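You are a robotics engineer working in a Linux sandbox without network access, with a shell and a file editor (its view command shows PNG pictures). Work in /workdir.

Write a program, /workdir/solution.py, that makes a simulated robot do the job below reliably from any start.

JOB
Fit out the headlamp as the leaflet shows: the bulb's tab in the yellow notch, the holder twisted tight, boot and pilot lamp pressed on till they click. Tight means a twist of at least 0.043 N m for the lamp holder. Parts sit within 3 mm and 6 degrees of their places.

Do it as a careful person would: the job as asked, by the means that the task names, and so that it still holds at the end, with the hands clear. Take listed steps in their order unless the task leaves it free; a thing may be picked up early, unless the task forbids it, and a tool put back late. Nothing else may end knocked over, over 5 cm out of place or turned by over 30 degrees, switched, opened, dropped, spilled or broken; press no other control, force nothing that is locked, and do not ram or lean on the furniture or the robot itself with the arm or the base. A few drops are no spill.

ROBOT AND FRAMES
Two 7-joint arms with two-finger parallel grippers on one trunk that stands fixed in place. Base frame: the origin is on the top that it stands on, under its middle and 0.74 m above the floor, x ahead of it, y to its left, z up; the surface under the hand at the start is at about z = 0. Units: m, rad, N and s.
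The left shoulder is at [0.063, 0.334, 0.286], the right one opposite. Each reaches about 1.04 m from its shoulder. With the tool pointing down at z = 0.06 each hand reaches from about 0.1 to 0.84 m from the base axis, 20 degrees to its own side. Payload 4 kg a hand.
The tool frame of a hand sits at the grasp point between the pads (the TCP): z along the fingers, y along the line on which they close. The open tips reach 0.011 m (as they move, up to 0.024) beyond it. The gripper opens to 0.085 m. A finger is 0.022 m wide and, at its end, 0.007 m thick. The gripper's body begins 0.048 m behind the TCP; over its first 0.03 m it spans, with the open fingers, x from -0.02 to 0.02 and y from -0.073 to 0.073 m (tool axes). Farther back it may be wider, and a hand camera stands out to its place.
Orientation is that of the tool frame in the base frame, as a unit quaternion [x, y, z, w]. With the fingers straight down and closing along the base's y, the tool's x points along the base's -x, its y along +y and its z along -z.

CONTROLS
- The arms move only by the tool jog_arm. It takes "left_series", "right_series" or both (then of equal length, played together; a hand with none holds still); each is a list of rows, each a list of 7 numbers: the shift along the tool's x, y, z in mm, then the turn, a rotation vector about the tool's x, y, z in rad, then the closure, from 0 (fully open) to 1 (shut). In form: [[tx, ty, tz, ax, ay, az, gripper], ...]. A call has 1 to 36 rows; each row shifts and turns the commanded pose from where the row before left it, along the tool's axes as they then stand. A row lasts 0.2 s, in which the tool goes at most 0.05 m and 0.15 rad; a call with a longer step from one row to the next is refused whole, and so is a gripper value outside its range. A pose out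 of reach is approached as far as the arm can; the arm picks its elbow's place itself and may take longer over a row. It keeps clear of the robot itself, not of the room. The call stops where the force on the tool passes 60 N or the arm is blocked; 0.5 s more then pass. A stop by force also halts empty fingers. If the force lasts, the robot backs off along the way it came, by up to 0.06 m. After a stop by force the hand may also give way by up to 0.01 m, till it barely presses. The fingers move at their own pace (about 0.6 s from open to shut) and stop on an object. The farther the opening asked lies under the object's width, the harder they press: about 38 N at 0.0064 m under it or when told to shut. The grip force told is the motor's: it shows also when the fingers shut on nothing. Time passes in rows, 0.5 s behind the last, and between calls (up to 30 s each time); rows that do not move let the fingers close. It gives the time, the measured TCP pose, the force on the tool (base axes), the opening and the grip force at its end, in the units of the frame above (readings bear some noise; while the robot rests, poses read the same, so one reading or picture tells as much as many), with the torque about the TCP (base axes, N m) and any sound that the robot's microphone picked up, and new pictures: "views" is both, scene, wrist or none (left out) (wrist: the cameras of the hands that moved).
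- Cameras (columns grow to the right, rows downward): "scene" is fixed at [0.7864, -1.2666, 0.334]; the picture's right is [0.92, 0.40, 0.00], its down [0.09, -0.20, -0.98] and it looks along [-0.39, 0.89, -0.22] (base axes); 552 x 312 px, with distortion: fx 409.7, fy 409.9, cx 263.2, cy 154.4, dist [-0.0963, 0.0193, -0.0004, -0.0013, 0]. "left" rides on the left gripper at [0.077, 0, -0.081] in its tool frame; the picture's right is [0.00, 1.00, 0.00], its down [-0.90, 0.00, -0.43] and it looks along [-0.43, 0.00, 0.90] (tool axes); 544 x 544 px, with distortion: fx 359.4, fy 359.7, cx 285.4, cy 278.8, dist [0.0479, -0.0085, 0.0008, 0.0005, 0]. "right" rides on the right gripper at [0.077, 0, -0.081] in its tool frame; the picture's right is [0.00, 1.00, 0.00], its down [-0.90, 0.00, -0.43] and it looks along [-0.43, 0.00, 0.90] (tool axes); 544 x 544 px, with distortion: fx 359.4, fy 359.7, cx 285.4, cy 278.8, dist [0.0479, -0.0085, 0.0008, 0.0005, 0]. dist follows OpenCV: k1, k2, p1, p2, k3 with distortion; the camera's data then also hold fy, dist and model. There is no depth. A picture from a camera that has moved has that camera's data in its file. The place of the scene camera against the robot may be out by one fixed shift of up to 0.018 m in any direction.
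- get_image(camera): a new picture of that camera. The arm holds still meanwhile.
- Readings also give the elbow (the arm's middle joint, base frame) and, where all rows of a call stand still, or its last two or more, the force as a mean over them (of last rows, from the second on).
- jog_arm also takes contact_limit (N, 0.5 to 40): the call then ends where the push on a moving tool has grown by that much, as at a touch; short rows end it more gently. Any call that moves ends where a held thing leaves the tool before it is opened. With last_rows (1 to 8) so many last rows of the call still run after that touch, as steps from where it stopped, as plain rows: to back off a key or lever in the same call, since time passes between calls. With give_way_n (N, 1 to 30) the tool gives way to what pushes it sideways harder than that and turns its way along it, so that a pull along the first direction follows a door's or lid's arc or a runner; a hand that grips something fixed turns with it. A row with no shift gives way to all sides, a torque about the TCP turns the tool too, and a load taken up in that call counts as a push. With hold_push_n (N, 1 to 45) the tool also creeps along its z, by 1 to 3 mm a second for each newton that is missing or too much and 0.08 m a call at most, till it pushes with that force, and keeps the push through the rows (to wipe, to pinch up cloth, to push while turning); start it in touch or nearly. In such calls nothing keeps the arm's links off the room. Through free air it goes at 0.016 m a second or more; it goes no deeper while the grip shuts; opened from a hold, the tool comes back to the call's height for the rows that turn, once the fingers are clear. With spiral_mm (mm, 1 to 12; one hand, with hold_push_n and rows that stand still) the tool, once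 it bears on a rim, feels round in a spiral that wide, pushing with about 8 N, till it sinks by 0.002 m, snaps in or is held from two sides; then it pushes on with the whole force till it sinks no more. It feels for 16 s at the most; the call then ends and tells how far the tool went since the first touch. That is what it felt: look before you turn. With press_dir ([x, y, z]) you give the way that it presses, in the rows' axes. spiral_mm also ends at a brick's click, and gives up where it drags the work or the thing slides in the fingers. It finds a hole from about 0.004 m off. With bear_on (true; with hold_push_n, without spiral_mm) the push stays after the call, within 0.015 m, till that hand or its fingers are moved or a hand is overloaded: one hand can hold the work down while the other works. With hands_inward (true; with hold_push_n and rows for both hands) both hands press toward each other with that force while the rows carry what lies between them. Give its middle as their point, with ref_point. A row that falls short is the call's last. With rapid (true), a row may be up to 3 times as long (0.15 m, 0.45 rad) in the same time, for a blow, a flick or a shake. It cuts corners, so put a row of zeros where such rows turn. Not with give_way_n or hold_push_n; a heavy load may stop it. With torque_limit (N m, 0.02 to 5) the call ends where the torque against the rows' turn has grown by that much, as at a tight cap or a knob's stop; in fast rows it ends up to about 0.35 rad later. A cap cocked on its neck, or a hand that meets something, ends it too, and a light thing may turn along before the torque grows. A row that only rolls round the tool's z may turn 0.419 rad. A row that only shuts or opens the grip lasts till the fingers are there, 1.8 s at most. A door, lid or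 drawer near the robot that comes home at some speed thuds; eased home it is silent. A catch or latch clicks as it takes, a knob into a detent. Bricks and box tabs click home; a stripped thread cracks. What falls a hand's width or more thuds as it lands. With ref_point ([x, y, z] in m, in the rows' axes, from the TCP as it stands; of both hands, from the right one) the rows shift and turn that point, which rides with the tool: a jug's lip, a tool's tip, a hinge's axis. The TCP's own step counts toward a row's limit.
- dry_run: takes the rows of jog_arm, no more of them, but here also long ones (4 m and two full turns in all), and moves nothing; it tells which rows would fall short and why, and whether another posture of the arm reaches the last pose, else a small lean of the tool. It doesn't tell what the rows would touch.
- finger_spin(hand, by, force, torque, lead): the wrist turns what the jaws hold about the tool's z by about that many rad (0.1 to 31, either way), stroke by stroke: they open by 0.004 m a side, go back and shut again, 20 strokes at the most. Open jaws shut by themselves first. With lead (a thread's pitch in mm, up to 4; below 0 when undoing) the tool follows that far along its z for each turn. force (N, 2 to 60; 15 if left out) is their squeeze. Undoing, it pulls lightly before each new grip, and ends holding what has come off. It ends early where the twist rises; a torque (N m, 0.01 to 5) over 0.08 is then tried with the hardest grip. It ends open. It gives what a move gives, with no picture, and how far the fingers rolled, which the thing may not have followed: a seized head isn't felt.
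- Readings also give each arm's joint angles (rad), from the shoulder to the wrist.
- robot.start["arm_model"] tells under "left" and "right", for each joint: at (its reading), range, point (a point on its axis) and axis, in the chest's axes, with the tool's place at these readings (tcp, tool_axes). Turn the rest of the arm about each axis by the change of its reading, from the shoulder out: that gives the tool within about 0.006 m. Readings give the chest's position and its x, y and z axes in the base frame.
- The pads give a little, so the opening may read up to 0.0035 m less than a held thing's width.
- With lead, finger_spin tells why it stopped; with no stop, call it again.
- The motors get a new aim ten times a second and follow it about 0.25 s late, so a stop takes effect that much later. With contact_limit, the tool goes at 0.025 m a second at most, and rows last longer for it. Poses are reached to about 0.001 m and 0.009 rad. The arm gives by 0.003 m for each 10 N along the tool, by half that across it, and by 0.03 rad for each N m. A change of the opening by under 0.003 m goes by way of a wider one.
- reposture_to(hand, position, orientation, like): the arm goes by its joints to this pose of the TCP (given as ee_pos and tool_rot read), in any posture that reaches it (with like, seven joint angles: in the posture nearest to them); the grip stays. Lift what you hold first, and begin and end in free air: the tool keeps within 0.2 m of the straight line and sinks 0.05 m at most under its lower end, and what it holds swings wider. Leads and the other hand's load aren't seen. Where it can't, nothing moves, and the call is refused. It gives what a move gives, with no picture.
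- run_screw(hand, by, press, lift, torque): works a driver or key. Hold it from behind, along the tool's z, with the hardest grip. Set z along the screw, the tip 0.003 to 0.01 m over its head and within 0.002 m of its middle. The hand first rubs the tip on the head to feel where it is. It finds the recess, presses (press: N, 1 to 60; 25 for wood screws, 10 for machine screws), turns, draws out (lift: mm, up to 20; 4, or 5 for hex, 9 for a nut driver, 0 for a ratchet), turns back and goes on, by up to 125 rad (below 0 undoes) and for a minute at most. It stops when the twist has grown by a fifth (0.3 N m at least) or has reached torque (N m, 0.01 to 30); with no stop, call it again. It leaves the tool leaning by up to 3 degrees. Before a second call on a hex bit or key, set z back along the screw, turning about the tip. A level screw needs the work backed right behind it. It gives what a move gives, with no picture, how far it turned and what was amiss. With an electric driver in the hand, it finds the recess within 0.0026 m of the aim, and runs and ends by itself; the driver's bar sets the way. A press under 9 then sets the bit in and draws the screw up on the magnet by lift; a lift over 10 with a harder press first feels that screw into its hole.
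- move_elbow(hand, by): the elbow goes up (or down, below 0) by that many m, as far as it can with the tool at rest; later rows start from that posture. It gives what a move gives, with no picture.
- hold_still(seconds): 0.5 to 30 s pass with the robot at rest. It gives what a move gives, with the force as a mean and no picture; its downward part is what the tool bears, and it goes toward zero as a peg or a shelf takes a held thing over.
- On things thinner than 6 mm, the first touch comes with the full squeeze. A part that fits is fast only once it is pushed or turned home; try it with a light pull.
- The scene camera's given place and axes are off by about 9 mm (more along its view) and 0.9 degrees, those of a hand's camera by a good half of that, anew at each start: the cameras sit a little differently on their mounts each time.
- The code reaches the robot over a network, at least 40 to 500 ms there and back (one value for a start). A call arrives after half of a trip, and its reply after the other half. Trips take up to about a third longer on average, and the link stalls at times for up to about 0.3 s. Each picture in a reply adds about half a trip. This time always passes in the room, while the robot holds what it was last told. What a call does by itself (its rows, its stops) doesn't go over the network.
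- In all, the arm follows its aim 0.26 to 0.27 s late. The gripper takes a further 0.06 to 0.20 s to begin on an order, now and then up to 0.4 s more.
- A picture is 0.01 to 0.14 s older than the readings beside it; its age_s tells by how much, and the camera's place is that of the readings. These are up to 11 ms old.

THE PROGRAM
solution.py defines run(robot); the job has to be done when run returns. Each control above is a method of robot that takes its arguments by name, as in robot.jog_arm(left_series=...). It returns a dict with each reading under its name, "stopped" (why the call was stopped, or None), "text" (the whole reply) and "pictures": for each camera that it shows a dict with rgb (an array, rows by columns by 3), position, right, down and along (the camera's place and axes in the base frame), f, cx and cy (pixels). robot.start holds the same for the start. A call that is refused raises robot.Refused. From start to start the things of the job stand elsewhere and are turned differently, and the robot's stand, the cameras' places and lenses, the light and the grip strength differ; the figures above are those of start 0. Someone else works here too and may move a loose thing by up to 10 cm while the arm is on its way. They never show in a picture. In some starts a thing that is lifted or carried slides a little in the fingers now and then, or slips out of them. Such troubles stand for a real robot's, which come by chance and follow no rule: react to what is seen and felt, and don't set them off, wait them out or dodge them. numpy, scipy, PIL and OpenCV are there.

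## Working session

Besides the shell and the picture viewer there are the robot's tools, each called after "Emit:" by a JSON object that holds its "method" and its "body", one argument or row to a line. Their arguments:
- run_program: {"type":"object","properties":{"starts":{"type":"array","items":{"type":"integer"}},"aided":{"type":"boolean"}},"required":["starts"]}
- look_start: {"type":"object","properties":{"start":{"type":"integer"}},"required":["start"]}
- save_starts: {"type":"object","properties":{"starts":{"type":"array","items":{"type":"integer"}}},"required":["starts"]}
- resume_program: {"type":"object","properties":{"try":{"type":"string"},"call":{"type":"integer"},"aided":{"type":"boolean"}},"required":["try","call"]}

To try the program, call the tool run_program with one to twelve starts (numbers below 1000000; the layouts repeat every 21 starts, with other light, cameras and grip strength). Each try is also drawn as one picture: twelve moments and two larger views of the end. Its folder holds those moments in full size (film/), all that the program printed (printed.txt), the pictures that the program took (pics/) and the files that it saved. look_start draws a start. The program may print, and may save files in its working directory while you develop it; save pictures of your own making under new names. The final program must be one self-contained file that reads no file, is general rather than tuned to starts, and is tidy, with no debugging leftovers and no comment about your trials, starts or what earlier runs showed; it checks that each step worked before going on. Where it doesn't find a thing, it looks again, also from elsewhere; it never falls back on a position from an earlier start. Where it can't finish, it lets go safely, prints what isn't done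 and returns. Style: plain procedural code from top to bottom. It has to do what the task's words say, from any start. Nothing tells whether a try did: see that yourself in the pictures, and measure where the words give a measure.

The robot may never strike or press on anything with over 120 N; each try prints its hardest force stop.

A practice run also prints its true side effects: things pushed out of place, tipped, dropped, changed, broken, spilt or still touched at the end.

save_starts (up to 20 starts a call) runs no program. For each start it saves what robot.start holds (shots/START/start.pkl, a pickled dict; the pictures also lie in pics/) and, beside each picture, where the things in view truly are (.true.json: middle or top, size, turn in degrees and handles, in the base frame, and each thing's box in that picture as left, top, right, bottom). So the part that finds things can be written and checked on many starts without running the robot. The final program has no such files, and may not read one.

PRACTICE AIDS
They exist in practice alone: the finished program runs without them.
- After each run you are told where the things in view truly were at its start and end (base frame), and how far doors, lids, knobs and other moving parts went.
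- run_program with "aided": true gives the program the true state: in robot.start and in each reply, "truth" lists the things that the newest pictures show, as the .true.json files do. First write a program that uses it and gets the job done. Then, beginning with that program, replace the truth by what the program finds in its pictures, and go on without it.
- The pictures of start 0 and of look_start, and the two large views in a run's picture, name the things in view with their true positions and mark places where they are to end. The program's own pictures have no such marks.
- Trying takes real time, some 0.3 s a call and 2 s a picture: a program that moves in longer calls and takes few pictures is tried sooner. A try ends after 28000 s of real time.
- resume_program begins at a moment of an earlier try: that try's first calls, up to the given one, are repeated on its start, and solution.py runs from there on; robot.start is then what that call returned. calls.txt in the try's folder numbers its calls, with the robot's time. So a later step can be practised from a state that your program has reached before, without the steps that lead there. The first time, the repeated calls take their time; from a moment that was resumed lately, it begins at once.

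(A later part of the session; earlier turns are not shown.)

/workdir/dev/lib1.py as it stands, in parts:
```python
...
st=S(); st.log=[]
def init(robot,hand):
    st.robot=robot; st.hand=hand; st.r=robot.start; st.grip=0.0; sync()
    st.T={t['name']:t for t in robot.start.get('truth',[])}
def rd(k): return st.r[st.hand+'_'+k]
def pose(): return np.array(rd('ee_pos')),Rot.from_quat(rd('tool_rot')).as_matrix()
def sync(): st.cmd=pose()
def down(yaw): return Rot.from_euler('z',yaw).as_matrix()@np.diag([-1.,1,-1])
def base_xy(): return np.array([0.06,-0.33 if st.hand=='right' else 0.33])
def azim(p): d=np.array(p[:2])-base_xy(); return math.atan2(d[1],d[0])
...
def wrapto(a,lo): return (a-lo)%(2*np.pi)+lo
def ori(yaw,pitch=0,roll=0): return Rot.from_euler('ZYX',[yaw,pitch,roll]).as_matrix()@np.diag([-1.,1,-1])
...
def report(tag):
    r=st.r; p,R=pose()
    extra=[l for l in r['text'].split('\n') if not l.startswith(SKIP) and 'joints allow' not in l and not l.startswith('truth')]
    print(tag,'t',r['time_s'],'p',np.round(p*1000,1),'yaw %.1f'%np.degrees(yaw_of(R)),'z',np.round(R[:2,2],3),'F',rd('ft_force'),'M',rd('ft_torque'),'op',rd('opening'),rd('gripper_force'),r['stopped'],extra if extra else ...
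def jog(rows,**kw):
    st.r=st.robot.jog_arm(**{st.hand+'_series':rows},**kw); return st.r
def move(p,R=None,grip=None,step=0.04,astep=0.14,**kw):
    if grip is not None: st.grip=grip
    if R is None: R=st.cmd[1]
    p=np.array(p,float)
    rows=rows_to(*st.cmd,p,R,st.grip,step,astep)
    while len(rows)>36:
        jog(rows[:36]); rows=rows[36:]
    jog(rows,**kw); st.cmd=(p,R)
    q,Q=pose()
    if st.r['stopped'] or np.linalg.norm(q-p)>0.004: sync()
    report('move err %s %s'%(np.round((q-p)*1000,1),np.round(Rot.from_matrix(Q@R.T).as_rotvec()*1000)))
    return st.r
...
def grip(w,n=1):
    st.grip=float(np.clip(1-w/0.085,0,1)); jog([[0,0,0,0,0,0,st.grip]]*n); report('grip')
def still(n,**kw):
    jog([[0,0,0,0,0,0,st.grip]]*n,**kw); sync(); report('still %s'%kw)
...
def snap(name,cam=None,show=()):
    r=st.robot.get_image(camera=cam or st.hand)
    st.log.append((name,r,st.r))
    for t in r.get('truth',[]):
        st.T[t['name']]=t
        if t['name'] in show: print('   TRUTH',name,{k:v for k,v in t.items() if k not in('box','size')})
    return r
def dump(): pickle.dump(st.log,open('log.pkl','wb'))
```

View /workdir/runs/009_start0/film.png

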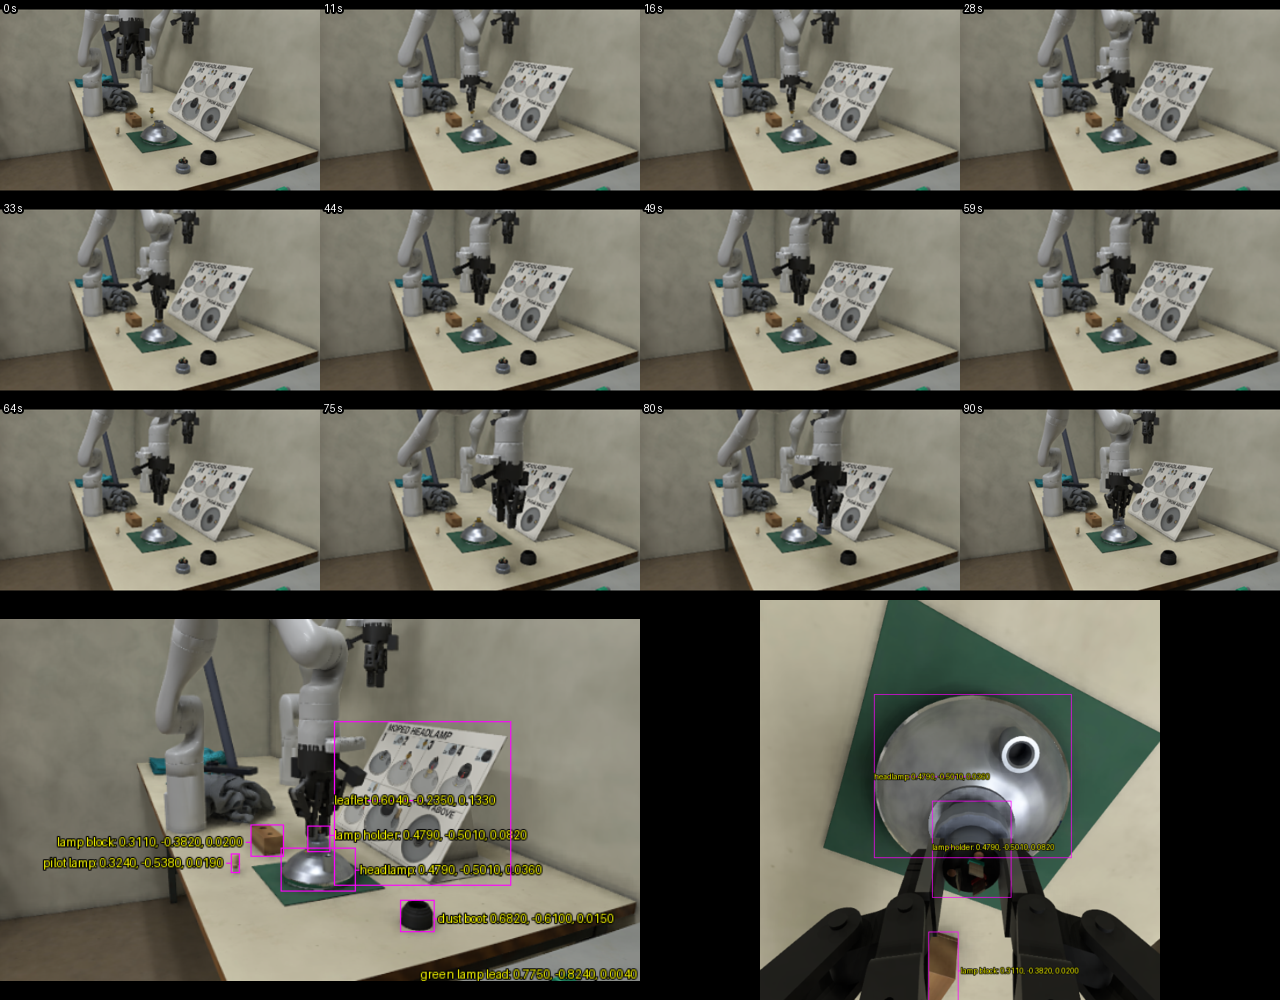

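```bash
cd /workdir; python3 - <<'E'
s=open('dev/lib1.py').read()
s=s.replace("    if st.r['stopped'] or np.linalg.norm(q-p)>0.004: sync()\n","    if st.r['stopped']: sync()\n    else: st.cmd=((p+q)/2,R)\n")
s=s.replace("if t['name'] in show: print('   TRUTH',name,{k:v for k,v in t.items() if k not in('box','size')})","if t['name'] in show: print('   TRUTH',name,t['name'][-6:],t['centre'],t['yaw'],t['tilt'],t['foot_top_z'])")
s=s.replace("r['stopped'],extra if extra else '')","extra if extra else '')")
open('dev/lib1.py','w').write(s)
E
cat > dev/e1.py <<'E'
def run(robot):
    init(robot,'right'); st.grip=1-0.03/0.085
    H=np.array([0.4788,-0.5017]); hy=np.radians(-47.9)
    b=np.array([0.6259,-0.6914])
    show=('headlamp','headlamp bulb','lamp holder')
    yaw=np.radians(200)
    move([*H,0.16])
    move([*b,0.14],down(yaw),grip=1-0.05/0.085)
    move([*b,0.07]); snap('above',show=show)
    move([*b,0.041],step=0.015)
    grip(0.018); snap('held',show=show)
    move([*b,0.15])
    move([*H,0.15],down(np.radians(280)))
    move([*H,0.116]); snap('in',show=show)
    still(10,hold_push_n=8); snap('push',show=show)
    for i in range(14):
        jog([[0,0,0,0,0,0.1,st.grip]]*3,hold_push_n=8,torque_limit=0.1); sync(); report('twist'); snap('tw%d'%i,show=show)
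        if st.r['stopped']: break
    still(4)
    grip(0.045); snap('open',show=show)
    move([*H,0.15]); snap('up',show=show)
    show=('headlamp','dust boot','lamp holder')
    b=np.array([0.6825,-0.6095])
    move([*b,0.14],down(np.radians(135)),grip=0.1)
    move([*b,0.07]); snap('above',show=show)
    move([*b,0.029],step=0.015)
    grip(0.04); snap('held',show=show)
    move([*b,0.15])
    move([*H,0.15],down(hy+np.pi)); snap('over',show=show)
    move([*H,0.113]); snap('in',show=show)
    for f in [5,10,20,30]:
        still(8,hold_push_n=f); snap('push%d'%f,show=show)
        if 'click' in st.r['text']: break
    grip(0.07); snap('open',show=show)
    move([*H,0.16]); snap('up',show=show)
    show=('headlamp','pilot lamp')
    b=np.array([0.3238,-0.538]); P=np.array([0.5125,-0.539])
    move([*b,0.14],down(np.radians(135)),grip=0.5)
    move([*b,0.08]); snap('above',show=show)
    move([*b,0.047],step=0.015)
    grip(0.007); snap('held',show=show)
    move([*b,0.17])
    move([*P,0.17],down(hy+np.pi))
    move([*P,0.125]); snap('over',show=show)
    move([*P,0.112]); snap('in',show=show)
    for f in [5,10,20,30]:
        still(10,hold_push_n=f); snap('push%d'%f,show=show)
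        if 'click' in st.r['text']: break
    grip(0.03); snap('open',show=show)
    move([*P,0.16]); snap('up',show=show)
    dump()
E
cat dev/lib1.py dev/e1.py > solution.py
```

```text
(no output)
```

Emit:
{"method": "resume_program", "body": {
  "try": "008_start0",
  "call": 38,
  "aided": true
}}

```text
start 0: the program ran to its end; ended at 127 s after 87 calls; force stops 0; side effects: none; picture: runs/010_start0/film.png
truly, at the start (base frame, m): headlamp middle [0.479, -0.502, 0.036], turned -48.0 degrees; headlamp bulb middle [0.354, -0.269, 0.026], turned 102.0 degrees; lamp holder middle [0.626, -0.691, 0.02], turned -9.0 degrees; dust boot middle [0.682, -0.61, 0.015], turned -43.0 degrees; pilot lamp middle [0.324, -0.538, 0.019], turned -86.0 degrees; lamp block middle [0.311, -0.382, 0.02], turned -45.0 degrees; leaflet middle [0.604, -0.235, 0.133], turned -47.0 degrees
truly, at the end (base frame, m): headlamp middle [0.48, -0.503, 0.036], turned -47.0 degrees; lamp holder middle [0.48, -0.503, 0.079], turned -104.0 degrees; dust boot middle [0.48, -0.503, 0.07], turned -45.0 degrees; pilot lamp middle [0.514, -0.54, 0.064], turned -91.0 degrees; lamp block middle [0.311, -0.382, 0.02], turned -45.0 degrees; leaflet middle [0.604, -0.235, 0.133], turned -47.0 degrees; green lamp lead middle [0.775, -0.824, 0.004]; green holder plug middle [0.881, -0.717, 0.01], turned -45.0 degrees
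2 -539.2  169.3] yaw 134.7 z [-0.006  0.007] F [0.1, 0.4, -0.1] M [0.01, 0.02, 0.0] op 0.0161 29.7 
move err [ 0.1 -1.   1.7] [ 5.  6. -2.] t 109.2 p [ 512.6 -540.   171.7] yaw 132.0 z [-0.006  0.005] F [0.0, 1.1, 0.0] M [0.02, 0.01, -0.03] op 0.0161 29.7 
move err [-0.5  0.   0.1] [ 5.  6. -2.] t 110.2 p [ 512.  -539.   125.1] yaw 132.0 z [-0.006  0.005] F [-0.2, 0.0, 0.0] M [0.01, -0.01, 0.0] op 0.0158 29.3 
   TRUTH over adlamp [0.479, -0.503, 0.036] -48.0 0 [0.003, 0.07]
   TRUTH over t lamp [0.512, -0.539, 0.099] -89.0 1 [0.08, 0.117]
move err [ 0.8  0.6 -1.2] [ 5.  6. -2.] t 111.3 p [ 513.3 -538.4  110.8] yaw 132.0 z [-0.006  0.005] F [-0.2, -0.1, 0.0] M [0.0, -0.01, -0.02] op 0.0158 30.2 
   TRUTH in adlamp [0.479, -0.503, 0.036] -48.0 0 [0.003, 0.07]
   TRUTH in t lamp [0.513, -0.539, 0.084] -89.0 1 [0.066, 0.103]
still {'hold_push_n': 5} t 114.2 p [ 513.  -539.5   92.5] yaw 132.0 z [-0.009  0.004] F [-1.7, -1.1, 0.5] M [-0.01, 0.05, -0.02] op 0.0158 30.1 
   TRUTH push5 adlamp [0.479, -0.503, 0.036] -48.0 0 [0.003, 0.07]
   TRUTH push5 t lamp [0.513, -0.54, 0.066] -89.0 1 [0.047, 0.085]
still {'hold_push_n': 10} t 117.0 p [ 513.2 -539.9   90.3] yaw 132.0 z [-0.005  0.002] F [-2.7, -1.9, 10.5] M [-0.05, 0.02, 0.02] op 0.0158 30.0 ['heard: snap']
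   TRUTH push10 adlamp [0.479, -0.503, 0.036] -48.0 0 [0.003, 0.07]
   TRUTH push10 t lamp [0.513, -0.54, 0.064] -90.0 0 [0.045, 0.082]
still {'hold_push_n': 20} t 119.9 p [ 513.4 -539.9   90.2] yaw 132.0 z [-0.003  0.003] F [-5.7, 0.1, 20.2] M [0.02, 0.15, 0.01] op 0.0158 29.0 
   TRUTH push20 adlamp [0.48, -0.503, 0.036] -47.0 0 [0.003, 0.07]
   TRUTH push20 t lamp [0.514, -0.54, 0.064] -91.0 0 [0.045, 0.082]
still {'hold_push_n': 30} t 122.8 p [ 514.  -540.    89.1] yaw 132.0 z [-0.002  0.001] F [-8.3, 1.5, 28.7] M [0.0, 0.23, -0.01] op 0.0158 29.2 
   TRUTH push30 adlamp [0.48, -0.503, 0.036] -47.0 0 [0.003, 0.07]
   TRUTH push30 t lamp [0.514, -0.54, 0.064] -91.0 0 [0.045, 0.082]
grip t 125.1 p [ 513.8 -539.6   89. ] yaw 132.1 z [-0.002  0.001] F [-0.4, -1.2, 0.4] M [0.03, -0.03, -0.03] op 0.0303 0.1 
   TRUTH open adlamp [0.48, -0.503, 0.036] -47.0 0 [0.003, 0.07]
   TRUTH open t lamp [0.514, -0.54, 0.064] -91.0 0 [0.045, 0.082]
move err [ -1.9   1.5 -14.4] [-1. -2.  2.] t 126.5 p [ 510.6 -537.5  145.6] yaw 132.1 z [ 0. -0.] F [0.1, 1.0, 0.2] M [0.01, 0.0, 0.0] op 0.0303 0.1 
   TRUTH up adlamp [0.48, -0.503, 0.036] -47.0 0 [0.003, 0.07]
   TRUTH up t lamp [0.514, -0.54, 0.064] -91.0 0 [0.045, 0.082]
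```

```bash
cd /workdir; cut -c1-420 runs/010_start0/printed.txt | awk '/TRUTH/{printf " |%s", substr($0,9); next}{printf "\n%s",$0}'
```

```text
move err [0.8 0.9 0.7] [ 1. -2.  2.] t 38.4 p [ 479.6 -500.8  160.7] yaw 42.3 z [ 0.004 -0.   ] F [1.0, 0.5, 0.0] M [0.06, 0.04, 0.01] op 0.0304 0.1 
move err [ 1.3 -1.5 -1.8] [ 4.  3. -1.] t 43.0 p [ 627.2 -692.9  138.2] yaw 199.9 z [-0.003  0.004] F [0.1, 0.1, 0.5] M [-0.01, 0.0, -0.01] op 0.0504 0.0 
move err [ 0.5 -0.4 -0.3] [ 2.  2. -5.] t 44.1 p [ 626.4 -691.8   69.7] yaw 199.7 z [-0.002  0.002] F [0.9, 0.9, 0.3] M [0.0, 0.01, -0.03] op 0.0504 0.1  | above adlamp [0.479, -0.502, 0.036] -48.0 0 [0.003, 0.07] | above p bulb [0.478, -0.503, 0.059] -48.0 0 [0.033, 0.085] | above holder [0.626, -0.691, 0.02] -9.0 0 [0.0, 0.04]
move err [-0.4 -0.1 -0.2] [ 2.  2. -3.] t 45.4 p [ 625.5 -691.5   40.8] yaw 199.8 z [-0.002  0.002] F [-0.4, 0.6, 0.9] M [0.02, -0.01, -0.04] op 0.0504 0.1 
grip t 47.2 p [ 625.4 -691.6   40.7] yaw 199.7 z [-0.002  0.002] F [-0.3, 0.1, 0.1] M [-0.02, 0.02, -0.02] op 0.0267 37.4  | held adlamp [0.479, -0.502, 0.036] -48.0 0 [0.003, 0.07] | held p bulb [0.478, -0.503, 0.059] -48.0 0 [0.033, 0.085] | held holder [0.626, -0.691, 0.021] -9.0 0 [0.001, 0.04]
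move err [2.4 0.5 1. ] [ 4.  1. -5.] t 48.6 p [ 628.3 -690.9  151. ] yaw 199.7 z [-0.001  0.004] F [0.1, 0.0, -0.7] M [0.01, 0.03, -0.02] op 0.0267 37.2 
move err [-0.7 -0.7 -1.1] [ 7.  2. -0.] t 51.3 p [ 478.1 -502.4  148.9] yaw -80.0 z [-0.002  0.007] F [-0.8, -0.1, -0.2] M [0.02, -0.02, -0.02] op 0.0267 37.1 
move err [-0.3 -0.3 -0.6] [-0.  3. -3.] t 52.1 p [ 478.5 -502.   115.4] yaw -80.2 z [-0.003 -0.   ] F [-0.4, 0.5, -0.8] M [-0.02, 0.02, 0.0] op 0.0267 37.8  | in adlamp [0.479, -0.502, 0.036] -48.0 0 [0.003, 0.07] | in p bulb [0.478, -0.503, 0.059] -48.0 0 [0.033, 0.085] | in holder [0.478, -0.502, 0.096] 71.0 0 [0.076, 0.115]
still {'hold_push_n': 8} t 55.0 p [ 479.2 -502.   101.7] yaw -80.2 z [-0.003 -0.   ] F [-1.5, -0.2, 7.4] M [0.05, 0.05, 0.01] op 0.0267 37.5  | push adlamp [0.479, -0.502, 0.036] -48.0 0 [0.003, 0.07] | push p bulb [0.478, -0.503, 0.059] -48.0 0 [0.033, 0.085] | push holder [0.479, -0.502, 0.082] 71.0 0 [0.062, 0.102]
twist t 56.5 p [ 479.2 -502.   101.5] yaw 262.9 z [-0.004 -0.001] F [-2.9, 0.1, 7.1] M [0.04, 0.05, 0.0] op 0.0267 36.5  | tw0 adlamp [0.479, -0.502, 0.036] -48.0 0 [0.003, 0.07] | tw0 p bulb [0.478, -0.503, 0.059] -48.0 0 [0.033, 0.085] | tw0 holder [0.479, -0.502, 0.081] 54.0 0 [0.062, 0.101]
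twist t 57.9 p [ 479.1 -502.   101.2] yaw 245.5 z [-0.004 -0.   ] F [-3.2, 1.6, 7.6] M [0.05, 0.02, 0.02] op 0.0267 37.5  | tw1 adlamp [0.479, -0.502, 0.036] -48.0 0 [0.003, 0.07] | tw1 p bulb [0.478, -0.503, 0.059] -48.0 0 [0.033, 0.085] | tw1 holder [0.479, -0.502, 0.081] 37.0 0 [0.061, 0.101]
twist t 59.4 p [ 479.  -501.9  101.1] yaw 228.3 z [-0.002 -0.001] F [-2.8, -0.1, 9.3] M [0.0, 0.08, -0.01] op 0.0267 37.1  | tw2 adlamp [0.479, -0.502, 0.036] -48.0 0 [0.003, 0.07] | tw2 p bulb [0.478, -0.503, 0.059] -48.0 0 [0.033, 0.085] | tw2 holder [0.479, -0.502, 0.081] 20.0 0 [0.061, 0.101]
twist t 60.9 p [ 478.9 -501.8  100.8] yaw 211.3 z [-0.002  0.001] F [-3.1, 1.1, 8.0] M [0.02, 0.06, 0.02] op 0.0267 37.4  | tw3 adlamp [0.479, -0.502, 0.036] -48.0 0 [0.003, 0.07] | tw3 p bulb [0.478, -0.503, 0.059] -48.0 0 [0.033, 0.085] | tw3 holder [0.479, -0.502, 0.081] 3.0 0 [0.061, 0.1]
twist t 62.3 p [ 479.  -501.9  100.3] yaw 194.1 z [-0.002 -0.   ] F [-2.5, 1.1, 7.2] M [0.02, 0.04, -0.02] op 0.0267 37.1  | tw4 adlamp [0.479, -0.502, 0.036] -48.0 0 [0.003, 0.07] | tw4 p bulb [0.478, -0.503, 0.059] -48.0 0 [0.033, 0.085] | tw4 holder [0.479, -0.502, 0.08] -14.0 0 [0.061, 0.1]
twist t 63.8 p [ 479.  -501.8  100. ] yaw 176.7 z [ 0. -0.] F [-1.9, 0.2, 6.5] M [0.02, 0.06, -0.01] op 0.0267 37.4  | tw5 adlamp [0.479, -0.502, 0.036] -48.0 0 [0.003, 0.07] | tw5 p bulb [0.478, -0.503, 0.059] -48.0 0 [0.033, 0.085] | tw5 holder [0.479, -0.502, 0.08] -31.0 0 [0.06, 0.1]
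twist t 65.3 p [ 479.  -501.6   99.7] yaw 159.7 z [ 0.002 -0.   ] F [-1.1, -0.4, 6.8] M [0.02, 0.05, 0.0] op 0.0267 37.6  | tw6 adlamp [0.479, -0.502, 0.036] -48.0 0 [0.003, 0.07] | tw6 p bulb [0.478, -0.503, 0.059] -48.0 0 [0.033, 0.085] | tw6 holder [0.479, -0.502, 0.08] -48.0 0 [0.06, 0.1]
twist t 66.7 p [ 479.  -501.5   99.5] yaw 142.7 z [ 0.002 -0.001] F [-0.9, 0.1, 5.8] M [0.01, 0.09, -0.02] op 0.0267 37.5  | tw7 adlamp [0.479, -0.502, 0.036] -48.0 0 [0.003, 0.07] | tw7 p bulb [0.478, -0.503, 0.059] -48.0 0 [0.033, 0.085] | tw7 holder [0.479, -0.502, 0.079] -65.0 0 [0.06, 0.099]
twist t 68.2 p [ 479.1 -501.5   99.2] yaw 125.3 z [ 0. -0.] F [-1.9, 2.3, 6.6] M [-0.04, 0.01, 0.02] op 0.0267 37.2  | tw8 adlamp [0.479, -0.502, 0.036] -48.0 0 [0.003, 0.07] | tw8 p bulb [0.478, -0.503, 0.059] -48.0 0 [0.033, 0.085] | tw8 holder [0.479, -0.502, 0.079] -83.0 0 [0.059, 0.099]
twist t 69.7 p [ 479.1 -501.4   98.9] yaw 108.1 z [ 0.002 -0.001] F [-1.9, 0.2, 7.5] M [0.02, 0.08, 0.05] op 0.0267 37.4  | tw9 adlamp [0.479, -0.502, 0.036] -48.0 0 [0.003, 0.07] | tw9 p bulb [0.478, -0.503, 0.059] -48.0 0 [0.033, 0.085] | tw9 holder [0.479, -0.502, 0.079] -100.0 0 [0.059, 0.099]
twist t 71.2 p [ 479.5 -502.1   98.5] yaw 96.9 z [ 0. -0.] F [0.2, -1.2, 0.1] M [-0.05, -0.05, -0.06] op 0.0267 36.2 ['stopped in row 3 (right hand): the torque grew by the amount asked; the commanded pose is now the measured one'] | tw10 adlamp [0.479, -0.502, 0.036] -48.0 0 [0.003, 0.07] | tw10 p bulb [0.478, -0.503, 0.059] -48.0 0 [0.033, 0.085] | tw10 holder [0.479, -0.502, 0.079] -105.0 0 [0.059, 0.099]
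still {} t 72.8 p [ 479.5 -502.1   98.6] yaw 96.9 z [0.001 0.001] F [0.0, -0.7, -1.4] M [0.01, -0.07, -0.1] op 0.0267 36.5 
grip t 74.1 p [ 479.4 -501.6   98.3] yaw 97.1 z [0.001 0.001] F [-0.3, 0.9, 0.3] M [-0.02, 0.03, 0.01] op 0.0457 0.1  | open adlamp [0.479, -0.502, 0.036] -48.0 0 [0.003, 0.07] | open p bulb [0.478, -0.503, 0.059] -48.0 0 [0.033, 0.085] | open holder [0.479, -0.502, 0.079] -105.0 0 [0.059, 0.099]
move err [0.7 2.1 0.2] [-1. -1.  4.] t 75.4 p [ 479.5 -499.6  150.2] yaw 97.1 z [0.003 0.   ] F [0.8, 0.3, -1.2] M [-0.02, -0.01, 0.03] op 0.0457 0.0  | up adlamp [0.479, -0.502, 0.036] -48.0 0 [0.003, 0.07] | up p bulb [0.478, -0.503, 0.059] -48.0 0 [0.033, 0.085] | up holder [0.479, -0.502, 0.079] -105.0 0 [0.059, 0.099]
move err [-1.  -1.4 -2. ] [-4.  6.  4.] t 77.5 p [ 681.5 -610.9  138. ] yaw 135.2 z [-0.006 -0.004] F [-0.5, -0.5, -0.5] M [-0.03, 0.01, -0.02] op 0.0762 0.0 
move err [-0.3 -1.1 -1.4] [-3.  3.  1.] t 78.6 p [ 682.2 -610.6   68.6] yaw 135.1 z [-0.003 -0.003] F [-0.5, 0.2, 0.0] M [-0.02, 0.02, -0.02] op 0.0762 0.1  | above adlamp [0.479, -0.502, 0.036] -48.0 0 [0.003, 0.07] | above holder [0.479, -0.502, 0.079] -105.0 0 [0.059, 0.099] | above t boot [0.682, -0.61, 0.015] -43.0 0 [0.0, 0.03]
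move err [-0.7  2.  -0.1] [-5.  4.  1.] t 80.0 p [ 681.8 -607.5   28.9] yaw 135.1 z [-0.004 -0.005] F [-0.5, 0.6, 0.9] M [-0.02, -0.02, 0.0] op 0.0762 0.1 
grip t 81.8 p [ 682.2 -607.6   29. ] yaw 135.1 z [-0.003 -0.003] F [0.0, 0.3, 0.4] M [0.03, 0.0, -0.04] op 0.0483 37.3  | held adlamp [0.479, -0.502, 0.036] -48.0 0 [0.003, 0.07] | held holder [0.479, -0.502, 0.079] -105.0 0 [0.059, 0.099] | held t boot [0.683, -0.609, 0.015] -43.0 0 [0.0, 0.03]
move err [-0.2  1.8  1.2] [-4.  6.  1.] t 83.5 p [ 682.3 -607.7  151.2] yaw 135.1 z [-0.006 -0.004] F [-0.5, 0.1, -1.5] M [0.0, 0.01, 0.01] op 0.0483 37.0 
move err [ 1.3 -1.3  2.9] [-2.  5.  9.] t 85.6 p [ 480.1 -503.   152.9] yaw 132.6 z [-0.005 -0.002] F [1.0, -0.2, -1.2] M [-0.02, 0.01, -0.03] op 0.0483 37.1  | over adlamp [0.479, -0.502, 0.036] -48.0 0 [0.003, 0.07] | over holder [0.479, -0.502, 0.079] -105.0 0 [0.059, 0.099] | over t boot [0.481, -0.504, 0.139] -45.0 0 [0.124, 0.154]
move err [ 0.5 -1.4  1. ] [-0.  4.  6.] t 86.6 p [ 479.3 -503.1  114. ] yaw 132.5 z [-0.004 -0.   ] F [0.1, 0.0, -0.4] M [0.03, 0.02, 0.0] op 0.0483 38.1  | in adlamp [0.479, -0.502, 0.036] -48.0 0 [0.003, 0.07] | in holder [0.479, -0.502, 0.079] -105.0 0 [0.059, 0.099] | in t boot [0.48, -0.504, 0.1] -45.0 0 [0.085, 0.115]
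still {'hold_push_n': 5} t 89.1 p [ 478.5 -501.7   97.1] yaw 132.6 z [-0.004 -0.   ] F [-0.2, 1.3, 1.1] M [0.04, 0.03, -0.02] op 0.0483 36.6  | push5 adlamp [0.479, -0.502, 0.036] -48.0 0 [0.003, 0.07] | push5 holder [0.479, -0.502, 0.079] -105.0 0 [0.059, 0.099] | push5 t boot [0.48, -0.503, 0.083] -45.0 0 [0.068, 0.098]
still {'hold_push_n': 10} t 91.6 p [ 479.  -501.6   83.9] yaw 132.5 z [-0.002 -0.005] F [-2.4, 5.3, 6.7] M [-0.12, 0.05, -0.06] op 0.0483 37.1 ['heard: snap'] | push10 adlamp [0.48, -0.503, 0.036] -48.0 0 [0.003, 0.07] | push10 holder [0.48, -0.503, 0.079] -105.0 0 [0.059, 0.099] | push10 t boot [0.48, -0.503, 0.07] -45.0 0 [0.055, 0.085]
still {'hold_push_n': 20} t 94.0 p [ 479.2 -501.7   83.9] yaw 132.6 z [-0.002 -0.005] F [-5.1, 6.2, 20.6] M [-0.02, 0.19, 0.0] op 0.0483 37.2  | push20 adlamp [0.48, -0.503, 0.036] -48.0 0 [0.003, 0.07] | push20 holder [0.48, -0.503, 0.079] -105.0 0 [0.059, 0.099] | push20 t boot [0.48, -0.503, 0.07] -45.0 0 [0.055, 0.085]
still {'hold_push_n': 30} t 96.5 p [ 480.3 -503.3   77.6] yaw 132.5 z [ 0.002 -0.005] F [-6.6, 3.5, 27.5] M [0.05, 0.09, -0.05] op 0.0483 37.0  | push30 adlamp [0.48, -0.503, 0.036] -48.0 0 [0.003, 0.07] | push30 holder [0.48, -0.503, 0.079] -105.0 0 [0.059, 0.099] | push30 t boot [0.48, -0.503, 0.07] -45.0 0 [0.055, 0.085]
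grip t 98.6 p [ 479.7 -503.7   77.7] yaw 132.5 z [ 0.002 -0.005] F [-0.5, 0.1, -0.3] M [-0.02, 0.0, 0.03] op 0.0703 0.0  | open adlamp [0.479, -0.503, 0.036] -48.0 0 [0.003, 0.07] | open holder [0.479, -0.503, 0.079] -105.0 0 [0.059, 0.099] | open t boot [0.479, -0.503, 0.07] -45.0 0 [0.055, 0.085]
move err [ -2.8   0.4 -13.9] [ 2.  4. -0.] t 100.1 p [ 476.  -501.3  146.1] yaw 132.5 z [-0.002 -0.004] F [0.1, -0.5, 0.1] M [0.0, 0.02, -0.01] op 0.0703 0.1  | up adlamp [0.479, -0.503, 0.036] -48.0 0 [0.003, 0.07] | up holder [0.479, -0.503, 0.079] -105.0 0 [0.059, 0.099] | up t boot [0.479, -0.503, 0.07] -45.0 0 [0.055, 0.085]
move err [ 0.5  2.5 -7.1] [ 7.  6. -5.] t 101.9 p [ 324.3 -535.5  132.9] yaw 134.7 z [-0.006  0.007] F [0.3, 0.2, 0.5] M [-0.01, -0.01, 0.01] op 0.0422 0.0 
move err [ 0.   1.  -2.5] [ 8. 10. -5.] t 103.0 p [ 323.8 -537.    77.5] yaw 134.7 z [-0.01   0.008] F [0.1, 0.7, 0.2] M [-0.03, -0.04, -0.05] op 0.0422 0.1  | above adlamp [0.479, -0.503, 0.036] -48.0 0 [0.003, 0.07] | above t lamp [0.324, -0.538, 0.019] -86.0 0 [0.0, 0.037]
move err [-0.7 -0.8 -1.7] [ 7.  6. -5.] t 104.5 p [ 323.1 -538.8   45.3] yaw 134.7 z [-0.006  0.007] F [-0.3, -0.5, -1.1] M [-0.01, 0.02, -0.01] op 0.0422 0.0 
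grip t 105.7 p [ 323.  -538.7   45.2] yaw 134.7 z [-0.006  0.007] F [0.6, -0.7, -0.1] M [0.01, 0.0, 0.01] op 0.0161 29.8  | held adlamp [0.479, -0.503, 0.036] -48.0 0 [0.003, 0.07] | held t lamp [0.323, -0.539, 0.019] -86.0 1 [0.0, 0.037]
move err [-0.6 -1.2 -0.7] [ 7.  6. -5.] t 107.4 p [ 323.2 -539.2  169.3] yaw 134.7 z [-0.006  0.007] F [0.1, 0.4, -0.1] M [0.01, 0.02, 0.0] op 0.0161 29.7 
move err [ 0.1 -1.   1.7] [ 5.  6. -2.] t 109.2 p [ 512.6 -540.   171.7] yaw 132.0 z [-0.006  0.005] F [0.0, 1.1, 0.0] M [0.02, 0.01, -0.03] op 0.0161 29.7 
move err [-0.5  0.   0.1] [ 5.  6. -2.] t 110.2 p [ 512.  -539.   125.1] yaw 132.0 z [-0.006  0.005] F [-0.2, 0.0, 0.0] M [0.01, -0.01, 0.0] op 0.0158 29.3  | over adlamp [0.479, -0.503, 0.036] -48.0 0 [0.003, 0.07] | over t lamp [0.512, -0.539, 0.099] -89.0 1 [0.08, 0.117]
move err [ 0.8  0.6 -1.2] [ 5.  6. -2.] t 111.3 p [ 513.3 -538.4  110.8] yaw 132.0 z [-0.006  0.005] F [-0.2, -0.1, 0.0] M [0.0, -0.01, -0.02] op 0.0158 30.2  | in adlamp [0.479, -0.503, 0.036] -48.0 0 [0.003, 0.07] | in t lamp [0.513, -0.539, 0.084] -89.0 1 [0.066, 0.103]
still {'hold_push_n': 5} t 114.2 p [ 513.  -539.5   92.5] yaw 132.0 z [-0.009  0.004] F [-1.7, -1.1, 0.5] M [-0.01, 0.05, -0.02] op 0.0158 30.1  | push5 adlamp [0.479, -0.503, 0.036] -48.0 0 [0.003, 0.07] | push5 t lamp [0.513, -0.54, 0.066] -89.0 1 [0.047, 0.085]
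still {'hold_push_n': 10} t 117.0 p [ 513.2 -539.9   90.3] yaw 132.0 z [-0.005  0.002] F [-2.7, -1.9, 10.5] M [-0.05, 0.02, 0.02] op 0.0158 30.0 ['heard: snap'] | push10 adlamp [0.479, -0.503, 0.036] -48.0 0 [0.003, 0.07] | push10 t lamp [0.513, -0.54, 0.064] -90.0 0 [0.045, 0.082]
still {'hold_push_n': 20} t 119.9 p [ 513.4 -539.9   90.2] yaw 132.0 z [-0.003  0.003] F [-5.7, 0.1, 20.2] M [0.02, 0.15, 0.01] op 0.0158 29.0  | push20 adlamp [0.48, -0.503, 0.036] -47.0 0 [0.003, 0.07] | push20 t lamp [0.514, -0.54, 0.064] -91.0 0 [0.045, 0.082]
still {'hold_push_n': 30} t 122.8 p [ 514.  -540.    89.1] yaw 132.0 z [-0.002  0.001] F [-8.3, 1.5, 28.7] M [0.0, 0.23, -0.01] op 0.0158 29.2  | push30 adlamp [0.48, -0.503, 0.036] -47.0 0 [0.003, 0.07] | push30 t lamp [0.514, -0.54, 0.064] -91.0 0 [0.045, 0.082]
grip t 125.1 p [ 513.8 -539.6   89. ] yaw 132.1 z [-0.002  0.001] F [-0.4, -1.2, 0.4] M [0.03, -0.03, -0.03] op 0.0303 0.1  | open adlamp [0.48, -0.503, 0.036] -47.0 0 [0.003, 0.07] | open t lamp [0.514, -0.54, 0.064] -91.0 0 [0.045, 0.082]
move err [ -1.9   1.5 -14.4] [-1. -2.  2.] t 126.5 p [ 510.6 -537.5  145.6] yaw 132.1 z [ 0. -0.] F [0.1, 1.0, 0.2] M [0.01, 0.0, 0.0] op 0.0303 0.1  | up adlamp [0.48, -0.503, 0.036] -47.0 0 [0.003, 0.07] | up t lamp [0.514, -0.54, 0.064] -91.0 0 [0.045, 0.082]
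```

```bash
cd /workdir; df -h . | tail -1; python3 - <<'E'
s=open('dev/lib1.py').read()
s=s.replace("    if st.r['stopped']: sync()\n","    if st.r['stopped'] or np.linalg.norm(q-p)>0.003: sync()\n")
s=s.replace("""    st.log.append((name,r,st.r))
""","""    p=dict(list(r['pictures'].values())[0]); p['png']=cv2.imencode('.png',p.pop('rgb'))[1]
    st.log.append(dict(name=name,pic=p,truth=r.get('truth'),r={k:v for k,v in st.r.items() if k not in('pictures','truth')},hand=st.hand))
""")
s=s.replace("if t['name'] in show: print('   TRUTH',name,t['name'][-6:],t['centre'],t['yaw'],t['tilt'],t['foot_top_z'])","if t['name'] in show: print('   TRUTH',name,t['name'][-6:],t['centre'],t['yaw'],t['tilt'],t['foot_top_z'][0],'intool',np.round(pose()[1].T@(t['centre']-pose()[0])*1000,1))")
s=s.replace("'op',rd('opening'),rd('gripper_force'),","'op',rd('opening'),rd('gripper_force'),'j',np.round(rd('joint angles'),1).tolist(),")
open('dev/lib1.py','w').write(s)
E
cat > dev/e1.py <<'E'
def unit(a): return np.array([math.cos(a),math.sin(a),0])
UP=np.array([0,0,1.])
def where(n):
    t=st.T[n]; c=np.array([*t['centre'][:2],t['foot_top_z'][0]]); y=np.radians(t['yaw'])
    if n=='headlamp bulb': c=c-0.0015*unit(y-np.pi/2)
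    return c,y
def lean_for(c):
    r=np.linalg.norm(c[:2]-base_xy())
    if r<0.27: return -math.asin((0.285-r)/0.31)
    if r>0.66: return math.asin((r-0.64)/0.31)
    return 0.
def clear_cost(c,yaw,name):
    cost=0
    for n,t in st.T.items():
        if n==name or 'foot_top_z' not in t: continue
        y=np.radians(t['yaw']); ex,ey=unit(y),unit(y+np.pi/2)
        pts=[c+unit(yaw+np.pi/2)*s*0.04+UP*0.02 for s in(-1,1)]+[c-unit(yaw)*0.11+UP*0.09]
        for q in pts:
            if q[2]>t['foot_top_z'][1]+0.01: continue
            d=q-t['centre']; h=np.array(t['size'][:2])/2
            e=np.abs([d@ex,d@ey])-h
            if n=='leaflet' and d@ey<0: e[1]+=0.45*q[2]
            cost+=max(0,0.025-np.linalg.norm(np.maximum(e,0)))*200
    return cost
def tip(w): return 0.024-0.057*(1-math.sqrt(1-min(0.8,max(0,w/2-0.005)/0.057)**2))
GR={'headlamp bulb':(0.015,0.0455,0.0065,0.04),'lamp holder':(0.027,0.024,0.0075,0.055),'dust boot':(0.048,0.013,0.007,0.072),'pilot lamp':(0.016,0.031,0.008,0.04)}
def grasp_point(n,c,R,lean):
    w,h,D,op=GR[n]; b=abs(lean); u=0.009*math.sin(b); s=(D-(0.011-u)*math.sin(b))/math.cos(b)
    return c+UP*h-R@np.array([u*np.sign(-lean),0,tip(w)-s])
def elbow_up():
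    if abs(rd('joint angles')[2])>0.55:
        st.r=st.robot.move_elbow(hand=st.hand,by=0.3); report('elbow')
def pick(n,show):
    w,h,D,op=GR[n]
    c,y=where(n); az=azim(c); lean=lean_for(c)
    R=ori(az+np.pi,lean); p=grasp_point(n,c,R,lean)
    move([*(p[:2]+0.02*unit(az)[:2]*(-1 if lean>0 else 1)),0.15],R,grip=1-op/0.085); snap(n+'/look1',show=show)
    c,y=where(n)
    if st.T[n]['tilt']>10:
        for k in (-0.7,0.7):
            move([*p[:2],0.11],ori(az+np.pi+k,lean)); snap(n+'/lying',show=show)
        move([*p[:2],0.15]); return None
    best=[]
    for d in np.radians(np.arange(-140,141,10) if lean==0 else np.arange(-30,31,10)):
        yaw=az+np.pi+d; cost=0.2*d*d+clear_cost(c,yaw,n)
        if n=='headlamp bulb':
            off=wrapto(yaw+np.pi-(y-np.pi/2),-np.pi); H,hy=where('headlamp')
            cost+=0.6*abs(off)+3*max(0,abs(wrapto(hy+np.pi/2+off-azim(H)-np.pi,-np.pi))-2.6)
        best.append((cost,yaw))
    yaw=min(best)[1]; R=ori(yaw,lean)
    for i in range(3):
        p=grasp_point(n,c,R,lean)
        move([*p[:2],0.14],R) if i or abs(yaw-az-np.pi)>0.6 else None
        move(p+UP*0.04,R); snap(n+'/look2',show=show)
        c2,y=where(n)
        if np.linalg.norm(c2-c)<0.003: break
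        print('MOVED',n,c,c2); c=c2; move(pose()[0]+UP*0.05)
    move(p,R,step=0.012,contact_limit=4); snap(n+'/at',show=show)
    grip(w-0.008); snap(n+'/held',show=show)
    q,Q=pose(); c,y=where(n)
    held=Q.T@(c-q)
    move([*q[:2],0.16]); snap(n+'/lift',show=show)
    return held,lean,y-yaw
def carry(n,g,target,yaw,show):
    held,lean,_=g; R=ori(yaw,lean); p=target()-R@held
    move([*(p[:2]+0.04*unit(yaw)[:2]*0),0.185],R); snap(n+'/over',show=show)
    if rd('opening')<GR[n][0]-0.005: print('DROPPED',n); return False
    return True
def lower(n,g,foot,show):
    held,lean,_=g; R=st.cmd[1]; p=foot-R@held
    move(p,R)
    if np.linalg.norm((pose()[0]-p)[:2])>0.0009: move(p,R)
    snap(n+'/near',show=show)
def push(f,rows):
    kw={} if abs(st.cmd[1][2,2])>0.999 else dict(press_dir=[float(v) for v in st.cmd[1].T@-UP])
    try: still(rows,hold_push_n=f,**kw)
    except st.robot.Refused as e: print('REFUSED',e); move(pose()[0]-UP*0.03,step=0.001,contact_limit=f)
def leave(n,show,w):
    grip(w); snap(n+'/open',show=show)
    move([*pose()[0][:2],0.15]); snap(n+'/up',show=show)
def run(robot):
    try: job(robot)
    finally: dump()
def job(robot):
    T={t['name']:t for t in robot.start['truth']}
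    init(robot,'left' if T['headlamp']['centre'][1]>0 else 'right')
    H,hy=where('headlamp'); az=azim(H); sg=1 if st.hand=='right' else -1
    for k,(d,z,pt) in enumerate([(-130,0.27,0),(-78,0.22,0.15),(-26,0.27,0),(26,0.22,0.15),(78,0.27,0),(130,0.22,0.15)]):
        yaw=az+np.pi+sg*np.radians(d)
        move([*H[:2],z],ori(yaw,pt)); snap('survey%d'%k)
        if k==2: elbow_up()
    move([*H[:2],0.15],ori(az+np.pi+sg*0.8,0.15)); snap('neck')
    for n in ['headlamp bulb','lamp holder','dust boot','pilot lamp']:
        show=('headlamp',n)
        for attempt in range(2):
            g=pick(n,show)
            if g is None: break
            H,hy=where('headlamp')
            def target():
                H,hy=where('headlamp')
                return np.array([*H[:2],0])+(0.0503*unit(hy) if n=='pilot lamp' else 0)
            if n=='headlamp bulb': yaw=hy-g[2]
            elif n=='lamp holder':
                yaw=hy+np.radians(176)-g[2]
                if abs(wrapto(yaw-azim(H)-np.pi,-np.pi))>2.7: yaw=azim(H)+np.pi
            else: yaw=hy+np.pi
            if carry(n,g,target,yaw,show): break
            grip(0.06); snap(n+'/lost',show=show); g=None
        if g is None: continue
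        if n=='headlamp bulb':
            lower(n,g,target()+UP*0.072,show); lower(n,g,target()+UP*0.044,show); push(4,10); leave(n,show,0.03)
        elif n=='lamp holder':
            lower(n,g,target()+UP*0.088,show); lower(n,g,target()+UP*0.073,show); push(7,9); snap(n+'/set',show=show)
            grip(0.05); move([*H[:2],0.135]); 
            R=ori(azim(H)+np.radians(285)); move([*H[:2],0.135],R); snap(n+'/loose',show=show)
            c,_=where(n); move(grasp_point(n,c,R,0),step=0.012,contact_limit=4); grip(0.019); snap(n+'/regrip',show=show)
            jog([[0,0,0,0,0,0,st.grip]]*2+[[0,0,0,0,0,0.2,st.grip]]*14,hold_push_n=7,torque_limit=0.12); sync(); report('twist'); snap(n+'/tw',show=show)
            if not st.r['stopped']:
                jog([[0,0,0,0,0,0.025,st.grip]]*24,hold_push_n=7,torque_limit=0.07); sync(); report('twist'); snap(n+'/tw',show=show)
            still(3)
            for i in range(3):
                jog([[0,0,0,0,0,0.02,st.grip]]+[[0,0,0,0,0,0,st.grip]]*3,hold_push_n=7); sync(); report('more'); snap(n+'/more',show=show)
            leave(n,show,0.05)
        elif n=='dust boot':
            lower(n,g,target()+UP*0.101,show); lower(n,g,target()+UP*0.076,show); push(12,10); leave(n,show,0.07)
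        else:
            lower(n,g,target()+UP*0.066,show); push(11,10); leave(n,show,0.03)
        elbow_up()
    move([*H[:2],0.17],ori(azim(H)+np.pi,0.15)); snap('final',show=GR)
E
cat dev/lib1.py dev/e1.py > solution.py; python3 -c "import solution"
```

```text
/dev/vda        252G  1.7G   80G   3% /
```

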